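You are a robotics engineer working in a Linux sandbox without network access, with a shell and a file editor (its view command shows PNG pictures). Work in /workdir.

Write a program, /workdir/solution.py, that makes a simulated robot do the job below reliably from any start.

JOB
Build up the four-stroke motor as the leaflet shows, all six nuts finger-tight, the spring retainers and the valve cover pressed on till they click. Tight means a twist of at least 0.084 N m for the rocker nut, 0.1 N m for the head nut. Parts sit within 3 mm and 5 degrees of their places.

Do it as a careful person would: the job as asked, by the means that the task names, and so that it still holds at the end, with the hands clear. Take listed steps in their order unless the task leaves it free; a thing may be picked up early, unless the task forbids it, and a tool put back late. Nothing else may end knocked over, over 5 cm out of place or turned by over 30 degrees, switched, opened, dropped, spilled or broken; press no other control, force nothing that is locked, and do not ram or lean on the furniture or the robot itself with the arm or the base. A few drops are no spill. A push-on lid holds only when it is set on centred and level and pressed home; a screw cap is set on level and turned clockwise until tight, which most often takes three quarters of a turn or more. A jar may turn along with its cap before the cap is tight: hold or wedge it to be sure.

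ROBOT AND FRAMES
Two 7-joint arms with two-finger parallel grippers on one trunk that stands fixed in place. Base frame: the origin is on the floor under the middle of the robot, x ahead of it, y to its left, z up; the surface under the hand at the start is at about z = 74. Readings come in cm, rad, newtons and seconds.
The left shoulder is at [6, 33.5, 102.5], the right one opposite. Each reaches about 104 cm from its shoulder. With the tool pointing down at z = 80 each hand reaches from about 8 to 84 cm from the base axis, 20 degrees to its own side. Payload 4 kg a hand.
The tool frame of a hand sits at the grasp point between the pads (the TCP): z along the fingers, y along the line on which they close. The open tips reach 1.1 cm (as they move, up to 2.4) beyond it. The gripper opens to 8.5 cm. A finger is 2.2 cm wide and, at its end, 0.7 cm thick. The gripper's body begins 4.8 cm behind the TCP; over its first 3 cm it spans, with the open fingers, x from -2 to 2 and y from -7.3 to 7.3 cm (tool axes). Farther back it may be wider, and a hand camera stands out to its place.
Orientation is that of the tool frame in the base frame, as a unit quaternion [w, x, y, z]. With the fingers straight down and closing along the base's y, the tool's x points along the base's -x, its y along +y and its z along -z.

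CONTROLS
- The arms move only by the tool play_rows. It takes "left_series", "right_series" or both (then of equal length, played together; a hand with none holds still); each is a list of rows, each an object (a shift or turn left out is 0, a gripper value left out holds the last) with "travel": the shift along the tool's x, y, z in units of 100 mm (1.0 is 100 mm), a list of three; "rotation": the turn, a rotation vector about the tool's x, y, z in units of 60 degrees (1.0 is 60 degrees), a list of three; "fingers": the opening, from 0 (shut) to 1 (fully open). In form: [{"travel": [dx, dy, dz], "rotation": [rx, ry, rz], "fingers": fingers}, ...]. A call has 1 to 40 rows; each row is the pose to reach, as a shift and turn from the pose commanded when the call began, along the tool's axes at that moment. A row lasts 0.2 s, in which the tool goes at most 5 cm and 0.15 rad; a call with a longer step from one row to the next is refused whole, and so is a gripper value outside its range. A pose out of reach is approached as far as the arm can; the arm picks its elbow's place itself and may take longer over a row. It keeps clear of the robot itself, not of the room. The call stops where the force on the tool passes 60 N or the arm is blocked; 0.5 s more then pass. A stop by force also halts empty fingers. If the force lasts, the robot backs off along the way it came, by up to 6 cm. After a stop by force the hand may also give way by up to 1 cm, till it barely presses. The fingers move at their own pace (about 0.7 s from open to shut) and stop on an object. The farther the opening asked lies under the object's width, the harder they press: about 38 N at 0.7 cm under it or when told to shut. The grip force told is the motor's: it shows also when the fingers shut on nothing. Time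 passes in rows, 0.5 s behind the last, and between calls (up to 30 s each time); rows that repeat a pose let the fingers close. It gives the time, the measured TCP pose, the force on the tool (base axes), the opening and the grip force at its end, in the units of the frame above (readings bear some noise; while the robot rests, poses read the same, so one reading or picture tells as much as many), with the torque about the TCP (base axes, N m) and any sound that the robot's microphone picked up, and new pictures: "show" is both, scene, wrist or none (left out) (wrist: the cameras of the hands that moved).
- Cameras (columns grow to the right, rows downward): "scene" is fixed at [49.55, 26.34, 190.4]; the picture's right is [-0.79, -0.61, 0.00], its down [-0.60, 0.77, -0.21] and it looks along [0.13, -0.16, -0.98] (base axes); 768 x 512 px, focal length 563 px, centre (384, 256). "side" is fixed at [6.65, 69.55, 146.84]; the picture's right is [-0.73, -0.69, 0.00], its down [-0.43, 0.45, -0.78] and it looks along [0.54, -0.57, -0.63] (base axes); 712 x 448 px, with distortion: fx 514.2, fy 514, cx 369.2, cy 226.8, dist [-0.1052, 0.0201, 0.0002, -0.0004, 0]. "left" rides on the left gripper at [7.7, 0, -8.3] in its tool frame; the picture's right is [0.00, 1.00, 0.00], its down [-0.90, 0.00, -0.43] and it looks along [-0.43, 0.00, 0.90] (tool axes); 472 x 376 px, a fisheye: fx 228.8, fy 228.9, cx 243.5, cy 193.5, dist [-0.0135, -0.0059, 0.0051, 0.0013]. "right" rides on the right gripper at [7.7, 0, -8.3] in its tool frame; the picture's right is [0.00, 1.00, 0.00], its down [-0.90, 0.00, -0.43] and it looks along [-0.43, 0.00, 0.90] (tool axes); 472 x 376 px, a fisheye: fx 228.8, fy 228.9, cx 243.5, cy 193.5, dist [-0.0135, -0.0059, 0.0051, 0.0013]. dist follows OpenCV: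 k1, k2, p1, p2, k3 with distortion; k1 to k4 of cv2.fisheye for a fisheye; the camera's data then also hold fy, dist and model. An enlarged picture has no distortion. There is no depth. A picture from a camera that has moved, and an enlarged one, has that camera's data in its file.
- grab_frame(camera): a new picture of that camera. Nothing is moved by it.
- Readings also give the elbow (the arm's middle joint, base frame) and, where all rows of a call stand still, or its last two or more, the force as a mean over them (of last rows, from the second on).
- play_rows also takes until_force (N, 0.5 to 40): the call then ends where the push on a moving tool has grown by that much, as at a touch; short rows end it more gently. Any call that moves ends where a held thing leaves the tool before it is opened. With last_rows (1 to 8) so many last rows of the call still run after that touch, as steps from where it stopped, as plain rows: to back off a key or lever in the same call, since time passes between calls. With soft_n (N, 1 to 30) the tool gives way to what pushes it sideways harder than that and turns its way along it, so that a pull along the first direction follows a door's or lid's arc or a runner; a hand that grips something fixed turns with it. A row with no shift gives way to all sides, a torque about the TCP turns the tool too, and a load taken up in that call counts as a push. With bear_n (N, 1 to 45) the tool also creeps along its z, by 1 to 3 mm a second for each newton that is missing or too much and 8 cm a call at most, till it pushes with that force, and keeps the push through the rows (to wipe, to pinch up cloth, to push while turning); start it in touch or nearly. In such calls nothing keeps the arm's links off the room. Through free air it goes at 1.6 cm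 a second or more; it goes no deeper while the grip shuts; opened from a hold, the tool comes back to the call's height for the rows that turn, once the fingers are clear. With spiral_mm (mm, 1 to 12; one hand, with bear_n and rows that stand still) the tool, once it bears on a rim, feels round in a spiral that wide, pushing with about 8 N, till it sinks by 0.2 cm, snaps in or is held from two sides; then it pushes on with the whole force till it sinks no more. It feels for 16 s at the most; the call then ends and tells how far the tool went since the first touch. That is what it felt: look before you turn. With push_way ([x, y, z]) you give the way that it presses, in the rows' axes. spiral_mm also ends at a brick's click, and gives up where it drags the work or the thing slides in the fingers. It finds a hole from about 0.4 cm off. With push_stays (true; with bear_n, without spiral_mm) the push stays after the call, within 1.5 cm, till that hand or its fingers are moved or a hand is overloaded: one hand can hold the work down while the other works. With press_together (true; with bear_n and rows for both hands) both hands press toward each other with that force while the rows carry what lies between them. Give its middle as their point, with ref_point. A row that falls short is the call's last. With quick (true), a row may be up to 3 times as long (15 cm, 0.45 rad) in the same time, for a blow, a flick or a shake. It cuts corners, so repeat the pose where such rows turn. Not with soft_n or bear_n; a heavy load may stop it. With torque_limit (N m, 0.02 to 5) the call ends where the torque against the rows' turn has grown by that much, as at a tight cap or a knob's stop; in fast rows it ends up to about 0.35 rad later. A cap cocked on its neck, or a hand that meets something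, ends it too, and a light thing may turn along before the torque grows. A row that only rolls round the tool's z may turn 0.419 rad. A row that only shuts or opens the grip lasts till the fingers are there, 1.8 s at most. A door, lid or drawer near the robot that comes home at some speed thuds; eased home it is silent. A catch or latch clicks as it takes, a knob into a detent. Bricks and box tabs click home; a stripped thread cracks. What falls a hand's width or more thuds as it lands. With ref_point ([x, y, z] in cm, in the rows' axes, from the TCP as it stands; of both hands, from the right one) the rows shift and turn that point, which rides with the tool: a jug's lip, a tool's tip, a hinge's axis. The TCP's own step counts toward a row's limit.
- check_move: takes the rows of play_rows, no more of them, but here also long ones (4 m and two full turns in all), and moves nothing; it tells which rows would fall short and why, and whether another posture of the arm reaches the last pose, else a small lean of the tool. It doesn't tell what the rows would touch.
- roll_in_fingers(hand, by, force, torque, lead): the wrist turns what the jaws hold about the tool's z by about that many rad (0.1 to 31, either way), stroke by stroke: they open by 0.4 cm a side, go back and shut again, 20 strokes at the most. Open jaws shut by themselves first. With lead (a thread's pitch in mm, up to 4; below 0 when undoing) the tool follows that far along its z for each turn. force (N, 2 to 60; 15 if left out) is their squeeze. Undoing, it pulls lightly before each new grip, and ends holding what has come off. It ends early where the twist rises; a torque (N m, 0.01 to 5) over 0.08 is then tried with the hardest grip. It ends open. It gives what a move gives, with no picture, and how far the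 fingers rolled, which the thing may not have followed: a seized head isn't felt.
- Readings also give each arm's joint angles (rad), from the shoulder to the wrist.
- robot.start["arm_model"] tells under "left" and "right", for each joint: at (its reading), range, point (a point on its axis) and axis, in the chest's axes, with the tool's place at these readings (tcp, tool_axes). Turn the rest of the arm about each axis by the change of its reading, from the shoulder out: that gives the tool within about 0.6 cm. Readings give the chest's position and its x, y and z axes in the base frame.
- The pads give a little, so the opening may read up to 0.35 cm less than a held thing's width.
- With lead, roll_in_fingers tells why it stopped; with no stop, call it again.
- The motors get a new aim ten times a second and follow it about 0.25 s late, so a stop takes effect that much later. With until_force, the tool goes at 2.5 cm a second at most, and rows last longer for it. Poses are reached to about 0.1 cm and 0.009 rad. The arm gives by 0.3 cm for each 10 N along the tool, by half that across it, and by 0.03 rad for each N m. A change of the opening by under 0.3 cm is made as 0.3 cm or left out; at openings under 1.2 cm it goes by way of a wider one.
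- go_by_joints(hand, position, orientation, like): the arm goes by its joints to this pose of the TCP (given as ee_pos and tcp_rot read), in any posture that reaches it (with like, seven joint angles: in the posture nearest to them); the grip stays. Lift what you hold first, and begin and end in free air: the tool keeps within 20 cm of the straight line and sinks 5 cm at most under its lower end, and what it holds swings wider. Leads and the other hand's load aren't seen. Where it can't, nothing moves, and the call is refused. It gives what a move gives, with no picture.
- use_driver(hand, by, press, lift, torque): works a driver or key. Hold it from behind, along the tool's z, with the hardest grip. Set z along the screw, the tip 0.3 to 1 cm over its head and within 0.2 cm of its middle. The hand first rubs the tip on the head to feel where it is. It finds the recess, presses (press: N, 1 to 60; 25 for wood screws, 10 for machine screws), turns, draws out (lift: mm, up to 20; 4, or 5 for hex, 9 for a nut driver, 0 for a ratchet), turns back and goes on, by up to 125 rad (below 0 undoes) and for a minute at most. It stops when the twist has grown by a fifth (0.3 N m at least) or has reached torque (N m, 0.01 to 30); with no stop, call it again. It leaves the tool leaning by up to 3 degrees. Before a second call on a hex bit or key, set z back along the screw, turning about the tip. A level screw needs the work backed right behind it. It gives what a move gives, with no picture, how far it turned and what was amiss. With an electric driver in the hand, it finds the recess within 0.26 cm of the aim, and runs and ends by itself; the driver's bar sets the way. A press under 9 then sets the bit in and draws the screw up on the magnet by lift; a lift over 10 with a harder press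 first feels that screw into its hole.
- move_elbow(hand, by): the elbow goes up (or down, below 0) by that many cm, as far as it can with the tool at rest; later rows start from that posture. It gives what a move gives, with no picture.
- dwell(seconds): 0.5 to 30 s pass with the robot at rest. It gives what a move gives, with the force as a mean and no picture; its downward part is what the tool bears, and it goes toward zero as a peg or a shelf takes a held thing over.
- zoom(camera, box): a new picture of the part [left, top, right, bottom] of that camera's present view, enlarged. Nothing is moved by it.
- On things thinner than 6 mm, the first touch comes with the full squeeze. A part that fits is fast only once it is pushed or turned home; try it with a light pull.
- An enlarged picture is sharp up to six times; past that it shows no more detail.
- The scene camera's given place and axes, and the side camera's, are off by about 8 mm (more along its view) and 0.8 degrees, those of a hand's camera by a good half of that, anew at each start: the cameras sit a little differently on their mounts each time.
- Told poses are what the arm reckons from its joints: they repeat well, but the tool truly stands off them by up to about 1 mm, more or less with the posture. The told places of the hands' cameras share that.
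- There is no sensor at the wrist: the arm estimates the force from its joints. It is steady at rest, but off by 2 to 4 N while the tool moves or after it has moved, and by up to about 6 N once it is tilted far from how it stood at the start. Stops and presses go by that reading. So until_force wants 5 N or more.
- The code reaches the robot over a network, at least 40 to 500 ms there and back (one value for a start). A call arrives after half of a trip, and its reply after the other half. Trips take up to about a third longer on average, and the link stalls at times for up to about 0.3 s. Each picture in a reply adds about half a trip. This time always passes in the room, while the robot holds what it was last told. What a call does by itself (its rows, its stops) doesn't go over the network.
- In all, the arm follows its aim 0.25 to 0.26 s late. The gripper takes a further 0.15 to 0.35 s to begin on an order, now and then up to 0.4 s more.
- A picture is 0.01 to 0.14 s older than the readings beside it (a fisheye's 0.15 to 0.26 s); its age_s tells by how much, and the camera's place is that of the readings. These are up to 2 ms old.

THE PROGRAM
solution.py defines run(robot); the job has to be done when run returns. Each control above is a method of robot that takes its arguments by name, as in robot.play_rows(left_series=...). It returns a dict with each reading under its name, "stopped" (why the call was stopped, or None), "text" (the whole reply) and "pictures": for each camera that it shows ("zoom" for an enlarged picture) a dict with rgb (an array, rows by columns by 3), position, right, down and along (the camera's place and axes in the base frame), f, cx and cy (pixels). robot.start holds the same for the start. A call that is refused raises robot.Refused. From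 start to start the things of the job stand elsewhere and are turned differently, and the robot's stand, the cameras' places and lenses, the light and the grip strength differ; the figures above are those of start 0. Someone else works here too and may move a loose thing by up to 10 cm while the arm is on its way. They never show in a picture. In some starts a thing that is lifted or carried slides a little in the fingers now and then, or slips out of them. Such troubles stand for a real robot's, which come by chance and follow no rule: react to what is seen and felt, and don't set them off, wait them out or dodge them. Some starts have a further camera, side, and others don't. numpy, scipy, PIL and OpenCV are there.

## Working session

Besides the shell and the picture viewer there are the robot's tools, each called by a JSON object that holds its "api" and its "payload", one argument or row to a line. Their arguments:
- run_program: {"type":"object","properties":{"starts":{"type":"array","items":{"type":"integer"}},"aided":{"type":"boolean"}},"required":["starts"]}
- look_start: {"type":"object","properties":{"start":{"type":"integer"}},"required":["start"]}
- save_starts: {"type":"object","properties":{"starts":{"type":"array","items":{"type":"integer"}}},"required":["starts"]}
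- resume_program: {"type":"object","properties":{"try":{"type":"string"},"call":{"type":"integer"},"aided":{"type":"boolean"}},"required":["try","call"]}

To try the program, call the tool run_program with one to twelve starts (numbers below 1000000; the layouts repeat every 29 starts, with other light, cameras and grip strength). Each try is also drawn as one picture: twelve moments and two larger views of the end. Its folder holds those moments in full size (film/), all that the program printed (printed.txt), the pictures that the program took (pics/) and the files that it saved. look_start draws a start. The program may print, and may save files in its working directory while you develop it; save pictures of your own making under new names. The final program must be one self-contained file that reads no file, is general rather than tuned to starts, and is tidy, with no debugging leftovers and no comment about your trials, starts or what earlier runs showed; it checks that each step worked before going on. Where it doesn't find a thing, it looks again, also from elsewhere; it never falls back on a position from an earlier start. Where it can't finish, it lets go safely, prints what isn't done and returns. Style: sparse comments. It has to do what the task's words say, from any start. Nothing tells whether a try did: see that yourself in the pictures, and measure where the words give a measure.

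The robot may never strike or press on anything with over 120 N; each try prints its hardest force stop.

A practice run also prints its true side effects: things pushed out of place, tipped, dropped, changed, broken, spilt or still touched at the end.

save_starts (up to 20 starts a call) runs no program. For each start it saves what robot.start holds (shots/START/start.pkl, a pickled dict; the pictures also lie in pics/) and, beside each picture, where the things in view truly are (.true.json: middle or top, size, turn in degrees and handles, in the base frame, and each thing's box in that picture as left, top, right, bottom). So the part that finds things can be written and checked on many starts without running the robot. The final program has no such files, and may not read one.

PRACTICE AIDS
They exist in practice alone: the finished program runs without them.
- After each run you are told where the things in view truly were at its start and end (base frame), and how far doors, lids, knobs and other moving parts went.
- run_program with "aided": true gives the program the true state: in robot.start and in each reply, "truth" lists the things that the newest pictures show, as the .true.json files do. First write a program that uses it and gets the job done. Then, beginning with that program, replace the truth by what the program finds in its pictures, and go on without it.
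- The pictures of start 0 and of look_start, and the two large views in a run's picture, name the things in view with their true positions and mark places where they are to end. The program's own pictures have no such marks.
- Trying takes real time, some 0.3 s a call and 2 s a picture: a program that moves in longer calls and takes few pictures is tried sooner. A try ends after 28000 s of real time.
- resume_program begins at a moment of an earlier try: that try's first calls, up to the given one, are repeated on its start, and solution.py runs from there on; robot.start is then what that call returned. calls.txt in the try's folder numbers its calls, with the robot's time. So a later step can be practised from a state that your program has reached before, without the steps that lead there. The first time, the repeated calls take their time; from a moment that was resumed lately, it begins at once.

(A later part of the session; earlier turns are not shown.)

```bash
cd /workdir && cat src/60_bench.py
```

```text
# ---------------------------------------------------------------- the bench

# Stations from which the table is surveyed: the tool's x, its tilt, and the x of the square that it looks at.
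ROWS = ((44, 0.0, 46), (58, 0.15, 63), (79, 0.5, 79))
COLUMNS = {"left": (50, 30, 10), "right": (-46, -28, -10)}
STATIONS = [(side, y, *row) for side in COLUMNS for i, row in enumerate(ROWS) for y in COLUMNS[side][::-1 if i % 2 else 1]]
SIDESTEPS = ((0, 0), (-4, 7), (-3, -7))
SURE, LIKELY, PLAUSIBLE = 0.5, 0.42, 0.3


@dataclass
class Load:
    """A part in the fingers. The part's own pose stays the one from which it was taken."""
    part: Part
    arm: Arm
    grip: Grip
    hold: Pose

    @property
    def pose(self):
        return self.arm.pose @ self.hold.inv()


class Bench:
    """What is known to lie on the table, and the ways to look at it and move it."""

    def __init__(self, robot):
        self.arms = [Arm(robot, side) for side in COLUMNS]
        self.parts, self.stands, self.doubts, self.misses = [], [], [], []
        self.clutter, self.sidesteps = None, itertools.cycle(SIDESTEPS)

    @property
    def load(self):
        return next((arm.load for arm in self.arms if arm.load), None)

    def all_of(self, kind, mounted=False):
        return [part for part in self.parts if part.kind is kind and part.mounted == mounted]

    def terrain(self, without=None, adding=()):
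        return Terrain(self.clutter, [part for part in (*self.parts, *self.stands, *adding) if part is not without], self.misses)

    def screens(self, view, part):
        """All that may hide the part in this view."""
        near = [other.body for other in self.parts if other is not part
                and norm(other.centre - part.centre) < other.kind.shape.radius + part.kind.shape.radius + 5]
        held = [(self.load.part.kind.shape, self.load.pose)] if self.load and self.load.part is not part else []
        return near + held + [view.hand]

    # ------------------------------------------------------------ getting about

    def wake(self):
        for arm in self.arms:
            arm.unfold(Pose((44, 42 * arm.sign, 106), downward(arm.sign * np.pi / 2)))
        for arm in self.arms:
            for x, y in ((50, 44), (42, 30), (44, 14)):
                arm.follow(arm.route(arm.aim, Pose((x, y * arm.sign, 104), downward(np.pi))))
                if arm.calibrate():
                    break
            else:
                raise Trouble(f"the {arm.side} camera does not show the fingers")
            arm.follow(arm.route(arm.aim, arm.home), 8.5)

    def travel(self, arm, goal, width=None):
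        """Goes over all that stands in the way, no higher than it must."""
        for other in self.arms if goal is not arm.home else ():
            if other is not arm or arm.is_tangled and not arm.load:
                self.retire(other)
        path = arm.route(arm.aim, goal) if self.clutter is None else self.way(arm, goal, width)
        arm.follow(path, width)
        arm.settle()

    def way(self, arm, goal, width):
        terrain = self.terrain()
        body = [finger_shape(round(w, 1)).skin[::3] for w in (arm.width, width or arm.width)] + [wrist_points()]
        if arm.load:
            body.append(arm.load.hold.inv()(arm.load.part.kind.shape.skin[::3]))
        body = np.vstack(body)
        lowest = max(arm.pose.p[2], goal.p[2])
        if norm((goal.p - arm.pose.p)[:2]) > 6:
            loose = [part.top for part in self.parts if part.kind.grips and not part.mounted]
            lowest = max(lowest, max(loose, default=TABLE) + 0.5 - min((body @ pose.R[2]).min() for pose in (arm.pose, goal)))

        def excess(poses, layer, room):
            return max(0, room + max(terrain.depth(arm.within_reach(pose)(body), layer) for pose in poses))

        def gate(pose, height):
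            ends = [pose.moved(way * (height - pose.p[2]) / way[2]) for way in (UP, pose.R[:, 2])]
            return min(((3 * excess(between(pose, end, 1.5), 2, 0) + excess([end], -1, 1), end) for end in ends), key=lambda item: item[0])

        ways = []
        for height in np.arange(lowest, max(lowest, 109) + 1, 2.0):
            (leaving, up), (arriving, down) = gate(arm.pose, height), gate(goal, height)
            detour = [pose.moved(min(0, 56 - pose.p[0]) * EX) for pose in (up, down)]
            for corners in ([up, down], [up, *detour, down]):
                risk = leaving + arriving + excess(arm.route(*corners, fineness=2), -1, 1)
                ways.append((10 * risk + height + len(corners), corners))
            if min(cost for cost, _ in ways) <= height + 4:
                break
        corners = min(ways, key=lambda way: way[0])[1]
        path = [arm.within_reach(pose) for pose in arm.route(arm.aim, *corners, goal)]
        return [pose for a, b in zip([arm.aim] + path, path) for pose in between(a, b)]

    def retire(self, arm):
        """Brings the empty hand home; by the joints if the arm is tangled, or stuck high up."""
        try:
            if not arm.is_at(arm.home, 2):
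                self.travel(arm, arm.home)
        except Trouble:
            if arm.pose.p[2] < TABLE + 24:
                raise
        if arm.is_tangled or not arm.is_at(arm.home, 2):
            arm.unfold(arm.home)

    # ------------------------------------------------------------ looking

    def photograph(self, stations, dx=0, dy=0):
        views = []
        for side, y, x, tilt, middle in stations:
            arm = next(arm for arm in self.arms if arm.side == side)
            self.travel(arm, Pose((x + dx, y + dy, 106), downward(np.pi, tilt)), 8.5)
            views.append(arm.overview(middle, y + dy, 21))
        return views

    def missing(self):
        return [kind for kind in LARGE + SMALL + (ROD,) if sum(part.kind is kind for part in self.parts) < kind.count]

    def take_stock(self, views, least=-np.inf):
        """Adds the best candidates for all that is missing; those that have disappointed before count for less."""
        for group in ([BLOCK], [HEAD], [GASKET], [COVER], [PLATE], [HOLDER, PEG_STAND], [ROD], SMALL):
            offers = [part for kind in group if kind in self.missing()
                      for part in candidates(views, kind, self.parts, self.clutter is None) if part.quality > 0.25]
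            for part in offers:
                part.quality -= 0.12 * sum(other.kind is part.kind and norm(other.centre - part.centre) < 1 for other in self.doubts)
            for part in sorted(offers, key=lambda part: -part.quality):
                if part.kind in self.missing() and part.quality > least and not any(overlap(part, other) for other in self.parts):
                    self.parts.append(part)

    def survey(self):
        """Looks over the whole table, from other places than the last time."""
        views = self.photograph(STATIONS, *next(self.sidesteps))
        self.parts = [part for part in self.parts if part.mounted or part.quality > SURE]
        far = [view for view in views if view.pose.p[0] > 60]
        self.parts += [] if self.all_of(BALL) else find_ball(far)
        self.parts += [] if self.all_of(LEAFLET) else find_leaflets(far)
        self.take_stock(views)
        self.clutter = clutter_map(views, self.parts)

    def look_around(self, spot):
        """Looks for what is missing from the stations that are nearest to the spot."""
        nearest = sorted(STATIONS, key=lambda station: norm(vec(station[4], station[1]) - spot[:2]))[:4]
        self.take_stock(self.photograph([station for station in STATIONS if station in nearest]), LIKELY)

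    def is_in_holder(self, part):
        return part.kind is ROD and is_upright(part.pose) and not part.mounted and bool(self.all_of(HOLDER))

    def lose_track(self, part):
        """Forgets where the part was, and looks for it."""
        gone = self.all_of(HOLDER) + list(filter(self.is_in_holder, self.parts)) if self.is_in_holder(part) else [part]
        self.parts = [other for other in self.parts if other not in gone]
        self.doubts.append(part)
        self.look_around(part.centre)

    def locate(self, arm, part):
        """Takes a close look at a resting part; tells whether it may still be about where it was last seen."""
        shape, radius, slack, pivot, prior, backed = part.kind.shape, 1.2, ON_TABLE, None, None, False
        if self.is_in_holder(part):
            holder = self.all_of(HOLDER)[0]
            within = holder.pose.inv() @ part.pose
            backed = self.locate(arm, holder)
            part.pose = holder.pose @ within
            prior = flat(*part.pose.p, part.pose.yaw)
            guesses = [prior.turned(turn(vec(a, b, 0))) for a, b in itertools.product(np.linspace(-0.06, 0.06, 5), repeat=2)]
            radius, slack, pivot = 0.2, vec(0.08, 0.08, 0.02, 0.05, 0.05, 0), vec(0, 0, 0)
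        else:
            spread = 0 if not part.kind.period and is_upright(part.pose) else min(0.5, 0.9 / shape.radius)
            guesses = [part.pose.turned(about_z(yaw), part.centre) for yaw in np.unique(np.linspace(-spread, spread, 9))]
        view = arm.look(part.centre, shape.radius + 1.2)
        screens = self.screens(view, part)
        if in_sight(view, part, screens) < 0.25:
            return True
        ranked = search(view, shape, guesses, radius, np.clip(0.02 * shape.radius, 0.04, 0.1), screens)
        seen = [Part(part.kind, fit([(view, shape, screens)], pose, slack, reach=0.2, pivot=pivot, prior=prior)) for _, pose in ranked[:3]]
        quality, pose = max(((rating(view, one, screens), one.pose) for one in seen), key=lambda item: item[0], default=(0, None))
        if quality > PLAUSIBLE:
            part.pose, part.quality = pose, quality
        return backed or quality > PLAUSIBLE

    def gauge(self):
        """Measures how the load sits in the fingers."""
        load, arm = self.load, self.load.arm
        shape, expected = load.part.kind.shape, load.pose
        view = arm.look(expected(shape.centre), shape.radius + 0.6)
        sights, pivot = [(view, shape, [view.hand])], vec(*load.grip.centre)
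        slack = vec(0.08, 0.03, 0.12, 0.015, 0.06, 0.015)
        swings = np.linspace(-1, 1, 7) * min(0.3, 0.6 / shape.radius)
        guesses = [expected.turned(turn(angle * arm.pose.R[:, 1]), expected(pivot)).raised(-drop)
                   for angle in swings for drop in (-0.3, 0, 0.3, 0.6)]
        guesses.sort(key=lambda pose: -agreement(view, shape, pose, [view.hand])[0])
        fits = [fit(sights, pose, slack, arm.pose.R, 0.25, pivot) for pose in [expected] + guesses[:3]]
        scores = [agreement(view, shape, pose, [view.hand])[0] for pose in fits]
        drifts = [np.linalg.norm(pose(shape.corners) - expected(shape.corners), axis=1).max() for pose in fits]
        best = int(np.argmax(vec(0.04, 0, 0, 0) + scores - 0.1 * vec(*drifts)))
        if scores[best] > 0.2:
            load.hold = fits[best].inv() @ arm.pose
        return scores[best]

    # ------------------------------------------------------------ taking and putting down

    @staticmethod
    def stand_off(part, tool, opening):
        """The tool's pose over a part, from which it is looked at and taken."""
        way = UP - tool.R[:, 1] * tool.R[2, 1]
        clear = max(2.5, part.top + 1.2 - tool(finger_shape(round(opening, 1)).corners)[:, 2].min())
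        return tool.moved(way * clear / way[2])

    def descend(self, arm, above, tool):
        """Lowers the empty hand with care; tells whether it got down."""
        way = unit(tool.p - above.p)
        near = tool.moved(-way * min(2.0, 0.7 * norm(above.p - tool.p)))
        arm.follow([arm.within_reach(pose) for pose in between(arm.aim, above) + between(above, near, 0.6)])
        blocked = arm.feel(tool, 0.3, 8) and (tool.p - arm.pose.p) @ way > 0.3
        if blocked:
            arm.move(arm.within_reach(above))
        return not blocked

    def take(self, part, plan):
        """Goes to the part, looks, and lifts it if the plan still fits; tells whether it is held."""
        arm, grip, part.pose = plan.arm, plan.grip, plan.start
        self.travel(arm, self.stand_off(part, part.pose @ plan.grasp, plan.opening), plan.opening)
        if not self.locate(arm, part):
            self.lose_track(part)
            return False
        tool = part.pose @ plan.grasp
        moved = norm(tool.p - (plan.start @ plan.grasp).p)
        if moved > 0.8 or moved > 0.15 and not self.terrain(part).room(stack([tool]), plan.opening)[0]:
            return False
        above, is_flat = self.stand_off(part, tool, plan.opening), part.top < TABLE + 0.3
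        if self.descend(arm, above, tool.raised(-0.15 * is_flat)):
            arm.fingers(grip.asked)
            if grip.least < arm.width < grip.width + (0.7 if plan.is_rough else 0.3):
                self.parts.remove(part)
                self.stands += [Part(GASKET_STAND, part.pose)] if part.kind is GASKET and not self.stands else []
                arm.load = Load(part, arm, grip, plan.hold @ Pose(tool.inv()(arm.pose.p) * (1, 0, 1)))
                arm.follow([arm.within_reach(pose) for pose in between(arm.aim, arm.aim.raised(4.0 if part.kind is ROD else 1.5), 0.6)])
                return True
            arm.fingers(plan.opening)
            arm.move(arm.within_reach(above))
        self.misses.append(tool)
        self.lose_track(part)
        return False

    def let_go(self, pose, gap=None):
        """Opens the fingers and draws them off the part, which stays at the pose."""
        load, arm = self.load, self.load.arm
        load.part.pose, arm.load = pose, None
        self.parts.append(load.part)
        opening = max(arm.width, load.grip.width) + (gap or load.grip.gap)
        arm.fingers(opening)
        arm.follow([arm.within_reach(pose) for pose in between(arm.aim, self.stand_off(load.part, arm.aim, opening), 0.6)])
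        arm.settle()

    def put_down(self, goal):
        load, arm = self.load, self.load.arm
        rim = max(0, self.terrain().depth(goal(load.part.kind.shape.corners), 0))
        self.travel(arm, (goal @ load.hold).raised(rim + 2.0))
        self.gauge()
        arm.move((goal @ load.hold).raised(rim + 0.9))
        arm.feel((goal @ load.hold).raised(-0.1), 0.15)
        self.let_go(goal)

    def rake(self, part, stroke):
        arm, before = stroke.arm, part.centre
        self.travel(arm, self.stand_off(part, stroke.tool, 0), 0)
        if self.locate(arm, part):
            if norm(part.centre - before) > 0.6:
                return
            tool = stroke.tool.moved(part.centre - before)
            if self.descend(arm, self.stand_off(part, tool, 0), tool):
                arm.feel(tool.moved(stroke.shift), 0.3, 12)
                arm.move(arm.within_reach(arm.aim.raised(3.0)), stride=1.0)
        self.lose_track(part)

    def free_hands(self):
        """Puts a load back where it was, and draws the fingers off whatever they were at."""
        for arm in self.arms:
            arm.settle()
            arm.unwind()
            if arm.load:
                self.put_down(arm.load.part.pose)
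            elif not arm.is_at(arm.home, 2):
                arm.fingers(min(8.5, arm.width + 0.6))
                arm.move(arm.within_reach(arm.aim.raised(3.0)), stride=0.6)
                arm.settle()

    def withdraw(self):
        """Tells whether both hands got home, empty."""
        for _ in range(3):
            with suppress(Exception):
                self.free_hands()
                for arm in self.arms:
                    self.retire(arm)
                return True
        return False
```

```bash
cd /workdir && cat src/70_job.py
```

```text
# ---------------------------------------------------------------- the job

@dataclass
class Step:
    """Seat and entry are heights over the carrier's base: where the part ends and where it starts to go on.

    Rest is how far over its seat it lies until it is fastened. Drag is the turn that its nut will give it.
    """
    kind: Kind
    carrier: Kind
    marks: Shape
    places: list
    seat: float
    entry: float
    rest: float = 0.0
    push: float = 0.0
    astride: tuple = ()
    pitch: float = 0.0
    twist: float = 0.0
    drag: float = 0.0

    @property
    def rise(self):
        return self.entry + HOVER - self.seat - self.rest


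MIDDLE, STUD_ENDS, VALVE_GEAR = [(0, 0)], stud_ends_shape(), valve_gear_shape(0.1)
STEPS = (
    Step(GASKET, BLOCK, BLOCK.shape, MIDDLE, BLOCK_TOP, BLOCK_TOP + 4.1, rest=0.35),
    Step(HEAD, BLOCK, BLOCK.shape, MIDDLE, BLOCK_TOP + 0.2, BLOCK_TOP + 4.1),
    Step(HEAD_NUT, HEAD, STUD_ENDS, STUDS, 3.0, 3.9, rest=0.7, pitch=0.125, twist=0.18),
    Step(PLATE, HEAD, VALVE_GEAR, MIDDLE, 4.4, 7.5),
    Step(ROD, PLATE, PLATE.shape, ROD_HOLES, 2.05 - ROD_LENGTH, 0.25),
    Step(SPRING, HEAD, VALVE_GEAR, VALVES, 3.0, 6.45),
    Step(RETAINER, HEAD, VALVE_GEAR, VALVES, 5.4, 6.45, rest=0.15, push=22, astride=(0.9, 0.75)),
    Step(ROCKER, HEAD, VALVE_GEAR, ROCKER_STUDS, 6.4, 7.5, drag=-0.025),
    Step(ROCKER_NUT, HEAD, VALVE_GEAR, ROCKER_STUDS, 6.65, 7.5, rest=0.65, pitch=0.1, twist=0.15),
    Step(COVER, HEAD, VALVE_GEAR, MIDDLE, 3.0, 8.6, rest=0.3, push=25, astride=(3.2, 6.2)),
)
HOVER = 1.2
SIXTH = np.pi / 3
NUDGES = ((0, 0), (0.17, 0), (-0.17, 0), (0, 0), (0, 0.14), (0, -0.14), (0.35, 0), (-0.35, 0))


class Job(Bench):
    def carrier(self, step):
        for part in self.parts:
            if part.kind is step.carrier:
                return part
        raise Trouble(f"the {step.carrier.name} is nowhere to be seen")

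    @property
    def has_clicked(self):
        return any(arm.clicks for arm in self.arms)

    def seat(self, step, place, yaw=0.0):
        return self.carrier(step).pose @ flat(*place, step.seat, yaw)

    # ------------------------------------------------------------ fetching

    def onward(self, terrain, starts, step, place):
        """A plan that brings a part to its seat or, if it doesn't stand upright, a quarter turn nearer to that."""
        kind = step.kind
        if is_upright(starts[0]) or kind is ROD:
            seats = alike(self.seat(step, place, -step.drag).raised(step.rest), SIXTH / 6 if step.pitch else kind.period)
            return choose(self.arms, terrain, kind, starts, seats, step)
        attitude = ON_ITS_SIDE if starts[0].R[2, 2] < -0.9 else UPRIGHT
        return choose(self.arms, terrain, kind, starts, terrain.in_the_open(kind.shape, Pose(TABLE * UP) @ kind.resting(attitude)))

    def aside(self, terrain, part, like=None):
        """A plan that only moves the part into the open, turned about like the given pose."""
        goals = [goal for goal in terrain.in_the_open(part.kind.shape, part.pose) if not like or norm(rotvec(goal.R @ like.R.T)) < 0.6]
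        return choose(self.arms, terrain, part.kind, alike(part.pose, part.kind.period), goals, rough=True)

    def plan(self, part, step, place):
        """The part's next move, or None, and the cost of getting it to its seat."""
        terrain = self.terrain(part)
        plan = self.onward(terrain, alike(part.pose, part.kind.period), step, place)
        cost = plan.cost if plan else np.inf
        if cost > 4 and part.kind not in (GASKET, ROD) and (not plan or not part.shifted):
            later = self.onward(terrain, terrain.in_the_open(part.kind.shape, part.pose), step, place)
            first = later and later.cost + 2.5 < cost and self.aside(terrain, part, None if is_upright(part.pose) else later.start)
            if first and first.risk + later.cost + 2.5 < cost:
                plan, cost = first, first.risk + later.cost + 2.5
        return plan, cost + 20 * max(0, SURE - part.quality)

    def shift(self, part, plan):
        if self.take(part, plan):
            part.shifted = plan.is_rough
            self.put_down(plan.goal)

    def raked(self, part, plan):
        """Sweeps the part toward the open if no grasp reaches it, or if it lies low and that makes for a far better one."""
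        if part.kind not in SMALL or plan and (plan.risk <= 4 or part.top > TABLE + 1.55):
            return False
        terrain, best, least = self.terrain(part), None, plan.risk - 1.5 if plan else np.inf
        for stroke in itertools.islice(rakes(self.arms, terrain, part), 6):
            then = self.aside(terrain, replace(part, pose=stroke.goal))
            risk = then.risk if then else 99
            if risk < least:
                best, least = stroke, risk - 1.5
            if least < 0:
                break
        if best:
            self.rake(part, best)
        return bool(best)

    def make_room(self, part):
        """Gets the part's nearest neighbour out of the way; if there is none, the part may not be what it seems."""
        near = [other for other in self.parts if other.kind in SMALL + (PLATE, COVER, HEAD) and not other.mounted and other is not part]
        for other in sorted(near, key=lambda other: norm(other.centre - part.centre)):
            plan = norm(other.centre - part.centre) < 18 and not other.shifted and self.aside(self.terrain(other), other)
            if plan:
                return self.shift(other, plan)
        self.lose_track(part)

    def clear_around_block(self):
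        """Moves into the open what would be hard to take once the motor has grown."""
        block = self.all_of(BLOCK)[0]
        grown = [Part(HEAD, block.pose.raised(BLOCK_TOP + 0.2)), Part(COVER, block.pose.raised(DECK))]

        def cleared(part):
            later = self.aside(self.terrain(part, adding=grown), part)
            if later and later.risk <= 1.5:
                return False
            now = self.aside(self.terrain(part), part)
            if self.raked(part, now):
                return True
            if now and (not later or now.risk < later.risk - 1):
                self.shift(part, now)
                return True
            return False

        for _ in range(5):
            if self.missing():
                self.survey()
            near = [part for part in self.parts if part.kind in SMALL + (PLATE,) and norm((part.centre - block.centre)[:2]) < 20]
            near.sort(key=lambda part: -norm(part.centre - block.centre))
            if not sum(cleared(part) for part in near if part in self.parts and not part.shifted):
                break

    def fetch(self, step, place):
        """Ends with a part in the fingers in a hold that fits the seat; gives its yaw on the seat."""
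        sighted = None
        for _ in range(14):
            if not self.all_of(step.kind):
                self.survey()
            options = [(*self.plan(part, step, place), part) for part in self.all_of(step.kind)]
            if not options:
                raise Trouble(f"the {step.kind.name} is nowhere to be seen")
            plan, _, part = min(options, key=lambda option: option[1])
            if self.raked(part, plan):
                continue
            if not plan:
                self.make_room(part)
            elif not plan.is_final:
                self.shift(part, plan)
            else:
                if step.kind.shape.radius > 6.5 and sighted is not plan.arm:
                    sighted = plan.arm
                    self.travel(sighted, (plan.goal @ plan.hold).raised(step.rise), 8.5)
                    self.sight(sighted, step, place)
                if self.take(part, plan):
                    return (self.carrier(step).pose.inv() @ plan.goal).yaw
        raise Trouble(f"the {step.kind.name} could not be fetched")

    # ------------------------------------------------------------ fitting

    def sight(self, arm, step, place):
        """Measures the carrier from where the arm is, around the seat."""
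        carrier, large = self.carrier(step), step.kind.shape.radius > 6.5
        spot = vec(*place, step.entry - (3.0 if large else 0.6))
        view = arm.look(carrier.pose(spot), 9.0 if large else 2.5 if step.marks is STUD_ENDS else 4.5)
        screens = [screen for screen in self.screens(view, carrier) if screen[0] is not BLOCK.shape]
        slack = vec(0.15, 0.15, 0, 0, 0, 0 if step.marks is STUD_ENDS else 0.01)
        guesses = [carrier.pose] + [pose for _, pose in search(view, step.marks, [carrier.pose], 0.35, 0.04, screens, spot)]
        fits = [fit([(view, step.marks, screens)], pose, slack, reach=0.15, pivot=spot) for pose in guesses]
        quality, pose = max(((agreement(view, step.marks, pose, screens)[0], pose) for pose in fits), key=lambda item: item[0])
        if quality > PLAUSIBLE:
            shift = pose @ carrier.pose.inv()
            for part in self.parts:
                if part.mounted or part is carrier:
                    part.pose = shift @ part.pose
        return quality

    def insert(self, step, place, yaw):
        """Lowers the load onto its seat, or as far as it goes without force."""
        load, arm = self.load, self.load.arm
        entry = step.entry - step.seat

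        def tool(height):
            seat = self.seat(step, place, yaw).raised(height)
            return arm.within_reach(seat @ load.hold, seat.p)

        def height():
            return load.pose.p[2] - self.seat(step, place).p[2]

        def sink():
            if height() < step.rest + 1.0 or not arm.feel(arm.aim.raised(step.rest + 0.6 - height()), 0.3):
                arm.feel(arm.aim.raised(step.rest - 0.15 - height()), 0.12)
            return height() < step.rest + 0.13

        for attempt, (ahead, across) in enumerate(NUDGES):
            self.travel(arm, tool(entry + HOVER))
            if step.kind.shape.radius < 6.5:
                self.sight(arm, step, place)
            self.gauge()
            arm.follow(between(arm.aim, tool(entry + 0.9)) + between(tool(entry + 0.9), tool(entry + 0.55), 0.12))
            drift = (arm.aim.p - arm.pose.p) * (1, 1, 0) + ahead * np.cross(UP, arm.aim.R[:, 1]) + across * arm.aim.R[:, 1]
            arm.move(tool(entry + 0.25).moved(drift), stride=0.1)
            if not arm.feel(arm.aim.raised(max(-0.85, step.rest - entry - 0.4)), 0.12) and sink() or height() < step.rest + 0.13:
                return
            if height() < entry - 0.5 or step.kind is HEAD or attempt > 3 and step.kind is not ROD:
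                arm.play([arm.aim], bear_n=8, spiral_mm=3, push_way=(-arm.aim.R[2]).tolist())
                if sink():
                    return
            arm.move(arm.aim.raised(entry + HOVER - height()), stride=0.5)
        raise Trouble(f"the {step.kind.name} does not go on")

    def press(self, step, arm, part):
        """Pushes the part down with the fingertips, one on either side of its middle, till it clicks."""
        width, height = step.astride
        R = arm.aim.R
        tips = vec(np.clip(-15 * R[2, 0], -0.65, 0.65), 0, tip_depth(width))
        tool = Pose(part.pose(vec(0, 0, height + step.rest + 0.3)) - R @ tips, R)
        arm.fingers(width)
        arm.follow(between(arm.aim, tool.raised(1.0)) + between(tool.raised(1.0), tool, 0.25))
        for force in (step.push, step.push + 7, step.push + 14):
            if not self.has_clicked:
                arm.play([arm.aim] * 12, bear_n=force, push_way=(-arm.aim.R[2]).tolist())
        arm.move(arm.within_reach(arm.aim.raised(3.0)), stride=1.0)
        arm.settle()
        return self.has_clicked

    def start_nut(self, step):
        """Turns the held nut as far as the wrist goes; gives how far it went down, or None if it can still be lifted off."""
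        arm, axis, sunk = self.load.arm, self.load.pose.p, 0.0
        lead = step.pitch / (2 * np.pi)
        arm.move(arm.aim.raised(-0.08))
        for _ in range(3):
            angles = np.arange(0.125, min(arm.roll_left(), 5), 0.125)
            if len(angles) > 3:
                sunk += lead * arm.twist([arm.within_reach(arm.aim.turned(about_z(-a), axis).raised(-lead * a), axis + UP) for a in angles], 0.2)
        return sunk if arm.feel(arm.aim.raised(1.0), 0.12) and arm.stopped else None

    def tighten(self, step, arm, axis, sunk):
        """Runs the nut down its stud, stroke by stroke; tells whether it ends tight. Axis: the middle of its seat."""
        grip, lead = step.kind.grips[0], step.pitch / (2 * np.pi)

        def roll(pose, by, sink):
            n = int(abs(by) / 0.4) + 1
            return [pose @ flat(0, 0, sink * by * i / n, by * i / n) for i in range(n + 1)]

        def wind_back(sixths):
            tips = axis + (max(0, step.rest - sunk) + grip.floor + 0.05) * UP
            upright = arm.within_reach(Pose(tips + tip_depth(grip.width) * UP, downward(arm.aim.yaw + np.pi)), tips + 0.4 * UP)
            arm.fingers(grip.width + 0.7)
            arm.follow(between(arm.aim, upright, 0.5)[:-1] + roll(upright, -SIXTH * sixths, 0))

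        arm.fingers(grip.width + 0.7)
        arm.settle()
        askew = False
        for _ in range(20):
            wind_back(int((5.25 - arm.roll_left()) / SIXTH) - 0.5 * askew)
            arm.fingers(grip.width - 0.2)
            axis = axis + 0.7 * arm.pose.R[:, 1] * ((arm.pose.p - arm.aim.p) @ arm.pose.R[:, 1])
            sunk += lead * arm.twist(roll(arm.aim, arm.roll_left(), lead), 0.15)
            askew = arm.width > grip.width + 0.1
            if (arm.stopped or askew) and sunk > step.rest - 0.1 or sunk > step.rest + 0.25:
                break
        wind_back(round(arm.posture(arm.aim).roll / SIXTH))
        firm = 0
        for _ in range(12):
            arm.note(arm.robot.roll_in_fingers(hand=arm.side, by=4.0, lead=10 * step.pitch, torque=step.twist))
            rolled = float(re.search(r"fingers rolled: (\S+)", arm.text)[1])
            firm = firm + 1 if "rose to the torque" in (arm.stopped or "") and rolled < 0.5 else 0
            if firm == 2 or "hold nothing" in (arm.stopped or ""):
                break
        arm.move(arm.within_reach(arm.aim.raised(3.0)), stride=0.8)
        arm.settle()
        return firm == 2

    def fasten(self, step, arm, part, axis, sunk):
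        if step.pitch and not self.tighten(step, arm, axis, sunk):
            raise Trouble(f"the {part.kind.name} does not get tight")
        if step.push and not self.press(step, arm, part):
            raise Trouble(f"the {part.kind.name} does not click")

    def check(self, arm, part, least=PLAUSIBLE):
        """How high the part is seen over its seat; infinite if it isn't seen there."""
        shape = part.kind.shape
        view = arm.look(part.pose(10 * UP), 4.5) if part.kind is ROD else arm.look(part.centre, shape.radius + 1.5)
        screens = self.screens(view, part)
        yaws = np.arange(4) * SIXTH / 4 if part.kind.period == SIXTH else [0]
        guesses = [part.pose @ flat(0, 0, z, yaw) for z in (0, 0.3, 0.6) for yaw in yaws]
        fits = [fit([(view, shape, screens)], pose, vec(0.08, 0.08, 0.2, 0.01, 0.01, 0.1), reach=0.25) for pose in guesses]
        quality, pose = max(((agreement(view, shape, pose, screens)[0], pose) for pose in fits), key=lambda item: item[0])
        offset = part.pose.inv() @ pose
        if quality < least or norm(offset.p[:2]) > 0.45:
            return np.inf
        if part.kind in (HEAD, PLATE):
            part.pose = part.pose @ flat(*offset.p[:2], 0, offset.yaw)
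        return offset.p[2]

    # ------------------------------------------------------------ seeing a step through

    def put_on(self, step, place):
        yaw = self.fetch(step, place)
        part, arm = self.load.part, self.load.arm
        for each in self.arms:
            each.clicks = 0
        for _ in range(3):
            self.insert(step, place, yaw)
            sunk = self.start_nut(step) if step.pitch else 0.0
            if sunk is not None:
                break
        else:
            raise Trouble(f"the {part.kind.name} does not take the thread")
        seat, part.mounted = self.seat(step, place, yaw), True
        axis = vec(*self.load.pose.p[:2], seat.p[2])
        if step.pitch:
            part.pose, arm.load = seat, None
            self.parts.append(part)
        else:
            self.let_go(seat, 0.6)
        self.fasten(step, arm, part, axis, sunk)
        if self.check(arm, part) > 0.4:
            raise Trouble(f"the {part.kind.name} is not seen on its seat")

    def revisit(self, step, place, part):
        """Has another look at a part that was left on its seat and fastens it, or starts afresh if it is gone."""
        terrain = self.terrain(part)
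        plan = self.onward(terrain, terrain.in_the_open(part.kind.shape, part.pose), step, place)
        if not plan:
            raise Trouble(f"there is no way to the {part.kind.name}")
        opening = plan.grip.width + 0.6
        self.travel(plan.arm, self.stand_off(part, plan.goal @ plan.hold, opening).raised(step.rest), opening)
        if step.kind.shape.radius < 6.5:
            self.sight(plan.arm, step, place)
        height = self.check(plan.arm, part)
        if height > step.rest + 0.4:
            self.lose_track(part)
            self.put_on(step, place)
        else:
            self.fasten(step, plan.arm, part, part.pose.p, step.rest - np.clip(height, 0, step.rest))

    def mount(self, step, place):
        for part in self.all_of(step.kind, mounted=True):
            if norm(part.pose.p - self.seat(step, place).p) < 1:
                return self.revisit(step, place, part)
        if step.kind is HEAD:
            self.clear_around_block()
        self.put_on(step, place)

    def recover(self, step, place):
        """Frees the hands after a mishap, and looks for what has gone astray: it may have fallen onto its seat."""
        self.free_hands()
        arm = next((arm for arm in self.arms if arm.dropped), None)
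        if not arm:
            return self.survey()
        part, arm.dropped = arm.dropped, None
        seated = replace(part, pose=self.seat(step, place, (self.carrier(step).pose.inv() @ part.pose).yaw), mounted=True)
        if part.kind is step.kind and norm((part.pose.p - seated.pose.p)[:2]) < 0.6 and self.check(arm, seated, SURE) < step.rest + 0.4:
            self.parts.append(seated)
        else:
            self.look_around(part.centre)

    def persist(self, step, place):
        for attempt in range(6):
            try:
                if attempt:
                    self.recover(step, place)
                return self.mount(step, place)
            except Exception as trouble:
                reason = str(trouble)
        raise Trouble(reason)


def run(robot):
    job, left = Job(robot), [(step, place) for step in STEPS for place in step.places]
    try:
        job.wake()
        while left:
            job.persist(*left[0])
            left.pop(0)
    except (Trouble, robot.Refused) as trouble:
        print(f"Stopped: {trouble}. Not done: {', '.join(step.kind.name for step, _ in left)}.")
    if not job.withdraw():
        print("The hands could not be brought clear.")
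```

```bash
cd /workdir && cat dev/lg.sh; cat src/50_plan.py; cat src/40_terrain.py
```

```text
#!/bin/bash
# lg.sh RUN START [from-step] [to-step] [v]
f=/workdir/runs/$(printf %03d $1)_start$2/log.txt
awk -v a=${3:--1} -v b=${4:-99} 'BEGIN{s=-1} /==== STEP/{s=$5} s>=a&&s<=b' $f | sed -E 's/stopped in row ([0-9]+) \((left|right) hand\): the force on the tool changed[^|]*/TOUCH\1/; s/ +/ /g; s/\[ /[/g' | if [ -z "$5" ]; then grep -v '\] \. [lr] '; else cat; fi | cut -c1-${W:-230}
# ---------------------------------------------------------------- choosing an arm and a hold

SLANTS = (0, 2, 4, 6, 7.5, 9, 12, 16, 20, 25, 30, 35, 40, 45, 50)
CRAMPED = vec(np.inf, 6.0, 2.5, 1.0, 0.3, 0.0)
Stroke = namedtuple("Stroke", "arm tool shift goal")


@dataclass
class Plan:
    """Grasp is the tool's pose in the frame of the part as it lies, hold is that pose once it is held."""
    cost: float
    risk: float
    arm: Arm
    grip: Grip
    opening: float
    grasp: Pose
    hold: Pose
    start: Pose
    goal: Pose
    is_final: bool
    is_rough: bool


def slant(pose):
    return np.degrees(np.arccos(np.clip(np.abs(pose.R[..., 2, 2]), 0, 1)))


def is_upright(pose):
    return pose.R[2, 2] > 0.9


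def alike(pose, period):
    """The poses in which the part would look the same."""
    if abs(pose.R[2, 2]) < 0.9:
        return [pose]
    return [pose @ flat(0, 0, 0, yaw) for yaw in np.arange(0, 2 * np.pi - 0.01, period or np.pi / 18)]


def holds(kind, grip, start, goal):
    """Tool poses in the part's frame that keep the pads off the ground at the start and at the goal, and their costs."""
    offsets = np.array([(x, 0, z) for x in np.arange(-0.95, 0.96, 0.05) for z in np.arange(0.1, 1.21, 0.05)])
    bite = np.minimum(offsets[:, 2], 1.1 - np.abs(offsets[:, 0]))
    floors = [(start.R[2], kind.ground(start) + 0.1 - start.p[2]),
              (UP, grip.floor) if is_upright(goal) else (goal.R[2], TABLE + 0.1 - goal.p[2])]
    angles = range(-180, 180, 5) if grip.turning else sorted({side * angle for angle in SLANTS for side in (-1, 1)})
    for flip, angle in itertools.product((0, np.pi), angles):
        R = grip.axes @ downward(flip, np.radians(angle))
        if any(R[:, 2] @ up > -0.5 or abs(R[:, 1] @ up) > 0.1 for up, _ in floors):
            continue
        tips = grip.centre + offsets @ R.T
        fits = np.all([tips @ up - 1.1 * abs(R[:, 0] @ up) > floor - 1e-3 for up, floor in floors], axis=0)
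        merit = fits * (bite - 0.1 * np.abs(offsets[:, 0]) + 0.01 * offsets[:, 2])
        for i in {np.argmax(merit * (side * offsets[:, 0] > aside)) for side, aside in ((1, -1), (1, 0.57), (-1, 0.57))}:
            if merit[i] > 0.1:
                yield Pose(tips[i] - R[:, 2] * tip_depth(grip.width), R), 0.3 / bite[i] + 1.5 * (merit[i] < merit.max() - 1e-6)


def strain(arm, tools, rise, best_roll=0.0):
    """The cost of tool poses for the arm, which must also be able to rise from them."""
    span, bend, roll, _ = arm.posture(tools)
    cost = (slant(tools) / 18) ** 2 + 0.12 * np.maximum(0, span - 66) + 0.1 * (roll - best_roll) ** 2 + 2 * np.maximum(0, abs(bend - 1.2) - 0.5)
    return np.where(arm.reaches(tools) & arm.reaches(tools.raised(rise)) & (abs(roll) < 2.7), cost, np.inf)


def tolerated(pose, grip):
    """The poses into which the closing pads may force a part that lies in this pose, and the risk of each."""
    across, centre = unit(np.cross(UP, pose.R @ grip.axes[:, 1])), pose(grip.centre)
    for skew, sway in itertools.product(range(-grip.skew, grip.skew + 1, 10), range(-grip.sway, grip.sway + 1, 6)):
        forced = pose.turned(about_z(np.radians(skew)) @ turn(np.radians(sway) * across), centre)
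        yield forced, bool(skew) + (skew / 25) ** 2 + bool(sway) + 3 * (sway / max(grip.sway, 1)) ** 2


def cheapest(terrain, arm, tools, costs, width, target, limit):
    """The index of the best of the tool poses, and its cost for want of room and of a view of the target."""
    best, order = (limit, None, 0.0), np.argsort(costs)
    for batch in (order[:3], order[3:20], order[20:]):
        batch = batch[costs[batch] < best[0]]
        if len(batch):
            eyes = tools.pick(batch)(arm.mount.p)
            sight = eyes[:, None] + np.linspace(0, 0.8, 12)[:, None] * (target[batch] - eyes)[:, None]
            risks = CRAMPED[terrain.room(tools.pick(batch), width)] + 2.5 * (terrain.depth(sight, 2) > 0)
            for miss in terrain.misses:
                risks += 3 * (np.linalg.norm(tools.p[batch] - miss.p, axis=1) < 1.5) * (np.abs(tools.R[batch, :, 1] @ miss.R[:, 1]) > 0.96)
            i = np.argmin(costs[batch] + risks)
            best = min(best, (costs[batch[i]] + risks[i], batch[i], risks[i]), key=lambda item: item[0])
    return best


def choose(arms, terrain, kind, starts, goals, step=None, rough=False):
    """The best way to take a part in one of the starts and bring it to one of the goals, or None.

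    With a step, the goals are seats on the motor. Rough allows grasps that turn or tip the part.
    """
    options, ends, ground = [], stack(goals), kind.ground(starts[0])
    for grip in kind.grips:
        if grip.turning == (is_upright(starts[0]) and is_upright(goals[0])):
            continue
        ways = [(start, *way) for start in starts for way in (tolerated(start, grip) if rough else [(start, 0.0)])]
        begins, risks = stack([forced for _, forced, _ in ways]), vec(*(risk for _, _, risk in ways))
        opening = grip.width + grip.gap + 0.4 * bool(rough and grip.skew)
        for (hold, cost), arm in itertools.product(holds(kind, grip, starts[0], goals[0]), arms):
            if (step or kind in (GASKET, HEAD)) and slant(goals[0] @ hold) > grip.slant + 0.5:
                continue
            tools = begins @ hold
            tools = tools.raised(np.maximum(0, ground + 0.08 - tools(finger_shape(round(opening, 1)).corners)[..., 2].min(axis=1)))
            cost += 4 * (kind is ROD and abs(unit(hold(arm.mount.p) - 5.5 * UP)[2]) > 0.96)
            taking = cost + risks + strain(arm, tools, 4.0 if kind is ROD else 2.0)
            giving = strain(arm, ends @ hold, *((step.rise, -2.0 * bool(step.pitch)) if step else (2.0,)))
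            options.append((taking.min() + giving.min(), arm, grip, opening, hold, ways, begins, tools, taking, giving))
    plan, limit = None, np.inf
    for bound, arm, grip, opening, hold, ways, begins, tools, taking, giving in sorted(options, key=lambda option: option[0]):
        if bound >= limit:
            break
        first, i, risk = cheapest(terrain, arm, tools, taking, opening, begins(kind.shape.centre), limit - giving.min())
        if i is not None:
            second, j, _ = cheapest(terrain, arm, ends @ hold, giving, grip.width + 0.6, ends(kind.shape.centre), limit - first)
            if j is not None:
                start, limit = ways[i][0], first + second
                plan = Plan(limit, risk + ways[i][2], arm, grip, opening, start.inv() @ tools.pick(i), hold, start, goals[j], bool(step), rough)
    return plan


def rakes(arms, terrain, part):
    """Strokes of the shut fingers that sweep a part toward the open, the best first."""
    tall = cv2.distanceTransform(np.uint8(terrain.layers[0] < 500), cv2.DIST_L2, 3) * CELL
    points, fingers = part.pose(part.kind.shape.skin[::5]) - part.centre, finger_shape(0.0).skin
    fingers = fingers[fingers[:, 2] > -1.5]

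    def ease(spot):
        far = min(norm((spot - arm.shoulder)[:2]) for arm in arms)
        gaps = [tall[tuple(((spot[:2] - CORNER) / CELL).astype(int))]] + [norm((spot - ball)[:2]) - BALL_RADIUS for ball in terrain.balls]
        return min(*gaps, 9) - 0.4 * max(0, far - 68)

    strokes = [(ease(part.centre + length * way) - ease(part.centre), length, way)
               for way in level(ring(1, 72), 0) @ about_z(np.pi / 72) for length in (3, 5, 7, 9, 11, 13)
               if terrain.height(part.centre + 0.8 * points + np.arange(0, length + 1)[:, None, None] * way).max() < part.ground + 0.1]
    for _, length, way in sorted((stroke for stroke in strokes if stroke[0] > 0.3), key=lambda stroke: 0.15 * stroke[1] - stroke[0]):
        tools = []
        for flip, tilt, sway in itertools.product((-1, 1), range(-12, 13, 4), range(-15, 36, 5)):
            R = turn(np.radians(sway) * np.cross(UP, way)) @ downward(heading(way) + flip * np.pi / 2, np.radians(tilt))
            tips = fingers @ R.T
            lift = part.ground + 0.12 - tips[:, 2].min() - part.centre[2]
            lead = (tips[tips[:, 2] + lift < points[:, 2].max()] @ way).max() + 0.35 - (points @ way).min()
            middle = np.cross(UP, way) * (R[:, 2] * tip_depth(0) @ np.cross(UP, way))
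            tools += [Pose(part.centre + lift * UP - lead * way - middle + aside * np.cross(UP, way), R) for aside in (0, -0.45, 0.45)]
        tools = stack(tools)
        costs = np.array([strain(arm, tools, 2.0) + strain(arm, tools.moved(length * way), 2.0) for arm in arms]) + np.tile((0, 1, 1), len(tools.p) // 3)
        left, room = np.flatnonzero(np.isfinite(costs.min(axis=0))), 9
        for along in np.linspace(0, length + 0.35, int(length / 1.5) + 2):
            room = np.minimum(room, terrain.room(tools.pick(left).moved(along * way), 0))
            left, room = left[room > 0], room[room > 0]
        if len(left):
            i = left[np.argmin(costs.min(axis=0)[left] + CRAMPED[room])]
            yield Stroke(arms[costs[:, i].argmin()], tools.pick(i), (length + 0.35) * way, part.pose.moved(length * way))


# ---------------------------------------------------------------- what stands in the way

CORNER, EXTENT, CELL = vec(20, -76), vec(90, 156), 0.1
MARGINS = (0.0, 0.1, 0.3, 0.6, 1.0, 1.6)
CEILING, TRAY_HEIGHT = 29.0, 3.0


def clutter_map(views, parts):
    """Heights of all that is neither table nor one of the parts: what is left once the rays to bare wood are cut out."""
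    cell, states, fixtures = 3 * CELL, [], [part for part in parts if part.kind in (BALL, LEAFLET)]
    for view in views:
        odd = np.uint8(view.mask("foreign") & ~view.cover([part.body for part in parts], 0.45))
        odd = cv2.morphologyEx(cv2.morphologyEx(odd, cv2.MORPH_OPEN, np.ones((5, 5))), cv2.MORPH_CLOSE, np.ones((13, 13)))
        unseen = view.cover([view.hand] + [part.body for part in fixtures], 0.5) | (view.rgb.max(axis=2) == 0)
        states.append((1 + odd) * ~unseen)
    top = np.zeros((EXTENT / cell).round().astype(int), np.float32)
    solid = np.ones(top.shape, bool)
    for height in [*np.arange(0.5, 4, 0.5), *np.arange(4, CEILING + 0.1)]:
        clear, seen = np.zeros((2, *top.shape), np.uint8)
        for view, state in zip(views, states):
            first, right, below = view.pixel(level(CORNER + cell * vec((0.5, 0.5), (0.5, 1.5), (1.5, 0.5)), TABLE + height))
            layer = cv2.warpAffine(state, np.column_stack([right - first, below - first, first]), top.shape[::-1],
                                   flags=cv2.INTER_NEAREST | cv2.WARP_INVERSE_MAP)
            clear |= layer == 1
            seen += layer == 2
        spread = ndimage.binary_dilation(solid, iterations=2) & (seen > 1) & (3 < height < 14)
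        solid = (solid & ((seen > 0) | (height > 0.5)) | spread) & (clear == 0)
        top[solid] = height + 0.5
    if len(fixtures) == BALL.count + LEAFLET.count:
        back = int((min(part.pose.p[0] for part in fixtures) - 4 - CORNER[0]) / cell)
        top[back:] = np.minimum(top[back:], TRAY_HEIGHT)
    return cv2.morphologyEx(top, cv2.MORPH_OPEN, np.ones((3, 3)))


class Terrain:
    """Heights over the table, as they are and widened by each of the margins. Misses: tool poses that came to nothing."""

    def __init__(self, clutter, parts, misses):
        self.misses, self.balls = misses, [part.pose.p for part in parts if part.kind is BALL]
        height = np.int16(100 * clutter).repeat(3, axis=0).repeat(3, axis=1)
        bodies = [part.pose(body) for part in parts if part.kind is not BALL for body in part.kind.shape.bodies]
        drawn = np.zeros_like(height)
        for body in sorted(bodies, key=lambda body: body[:, 2].max()):
            outline = cv2.convexHull(np.int32(((body[:, :2] - CORNER) / CELL - 0.5)[:, ::-1] * 16))
            cv2.fillConvexPoly(drawn, outline, 100 * float(body[:, 2].max() - TABLE), shift=4)
        height = np.maximum(height, drawn)
        self.layers = [height]
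        for i in range(1, round(MARGINS[-1] / CELL) + 1):
            height = cv2.dilate(height, cv2.getStructuringElement((cv2.MORPH_RECT, cv2.MORPH_CROSS)[i % 2], (3, 3)))
            if np.isclose(MARGINS, i * CELL).any():
                self.layers.append(height)

    def height(self, points, layer=0):
        cells = np.clip((points[..., :2] - CORNER) / CELL, 0, vec(*self.layers[0].shape) - 1).astype(int)
        return self.layers[layer][cells[..., 0], cells[..., 1]] / 100 + TABLE

    def depth(self, points, layer):
        """How far the points would have to rise to be clear. Low down, there is room under a ball."""
        depth = self.height(points, layer) - points[..., 2]
        for centre in self.balls:
            x, y, z = np.moveaxis(points - centre, -1, 0)
            half = np.sqrt(np.maximum(0, (BALL_RADIUS + 0.2 + MARGINS[layer]) ** 2 - x * x - y * y))
            depth = np.where((half > 0) & (z + 4 > -half), np.maximum(depth, half - z), depth)
        return depth.max(axis=-1)

    def room(self, tools, width):
        """The number of margins that the hand keeps in each of these poses; 0 where it touches."""
        fingers, wrist = finger_shape(round(width, 1)).skin, wrist_points()
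        room, left = np.zeros(len(tools.p), int), np.arange(len(tools.p))
        for layer in range(len(MARGINS) - 1):
            for stride in (23, 5, 1):
                for points, margin, gap in ((wrist, min(layer + 2, len(MARGINS) - 1), 0.3), (fingers, layer, 0.04)):
                    batches = np.array_split(left, len(left) * len(points) // stride // 100000 + 1)
                    left = np.concatenate([batch[self.depth(tools.pick(batch)(points[::stride]), margin) < -gap] for batch in batches])
            room[left] += 1
        return room

    def in_the_open(self, shape, pose):
        """The pose, moved to a bare place that both arms reach with ease, in all its turns."""
        distance = cv2.distanceTransform(np.uint8(self.layers[0] == 0), cv2.DIST_L2, 3) * CELL
        spots = np.array([(x, y) for x in np.arange(36, 55, 2.0) for y in np.arange(-28, 29, 2.0)])
        room = distance[tuple(((spots - CORNER) / CELL).astype(int).T)] - shape.radius
        spot = spots[np.argmax(np.minimum(room, 7) - 0.08 * np.linalg.norm(spots - (47, 0), axis=1))]
        pose = pose.moved(vec(*(spot - pose(shape.centre)[:2]), TABLE - pose(shape.corners)[:, 2].min()))
        return [pose.turned(about_z(yaw), vec(*spot, 0)) for yaw in np.arange(24) * np.pi / 12]
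```

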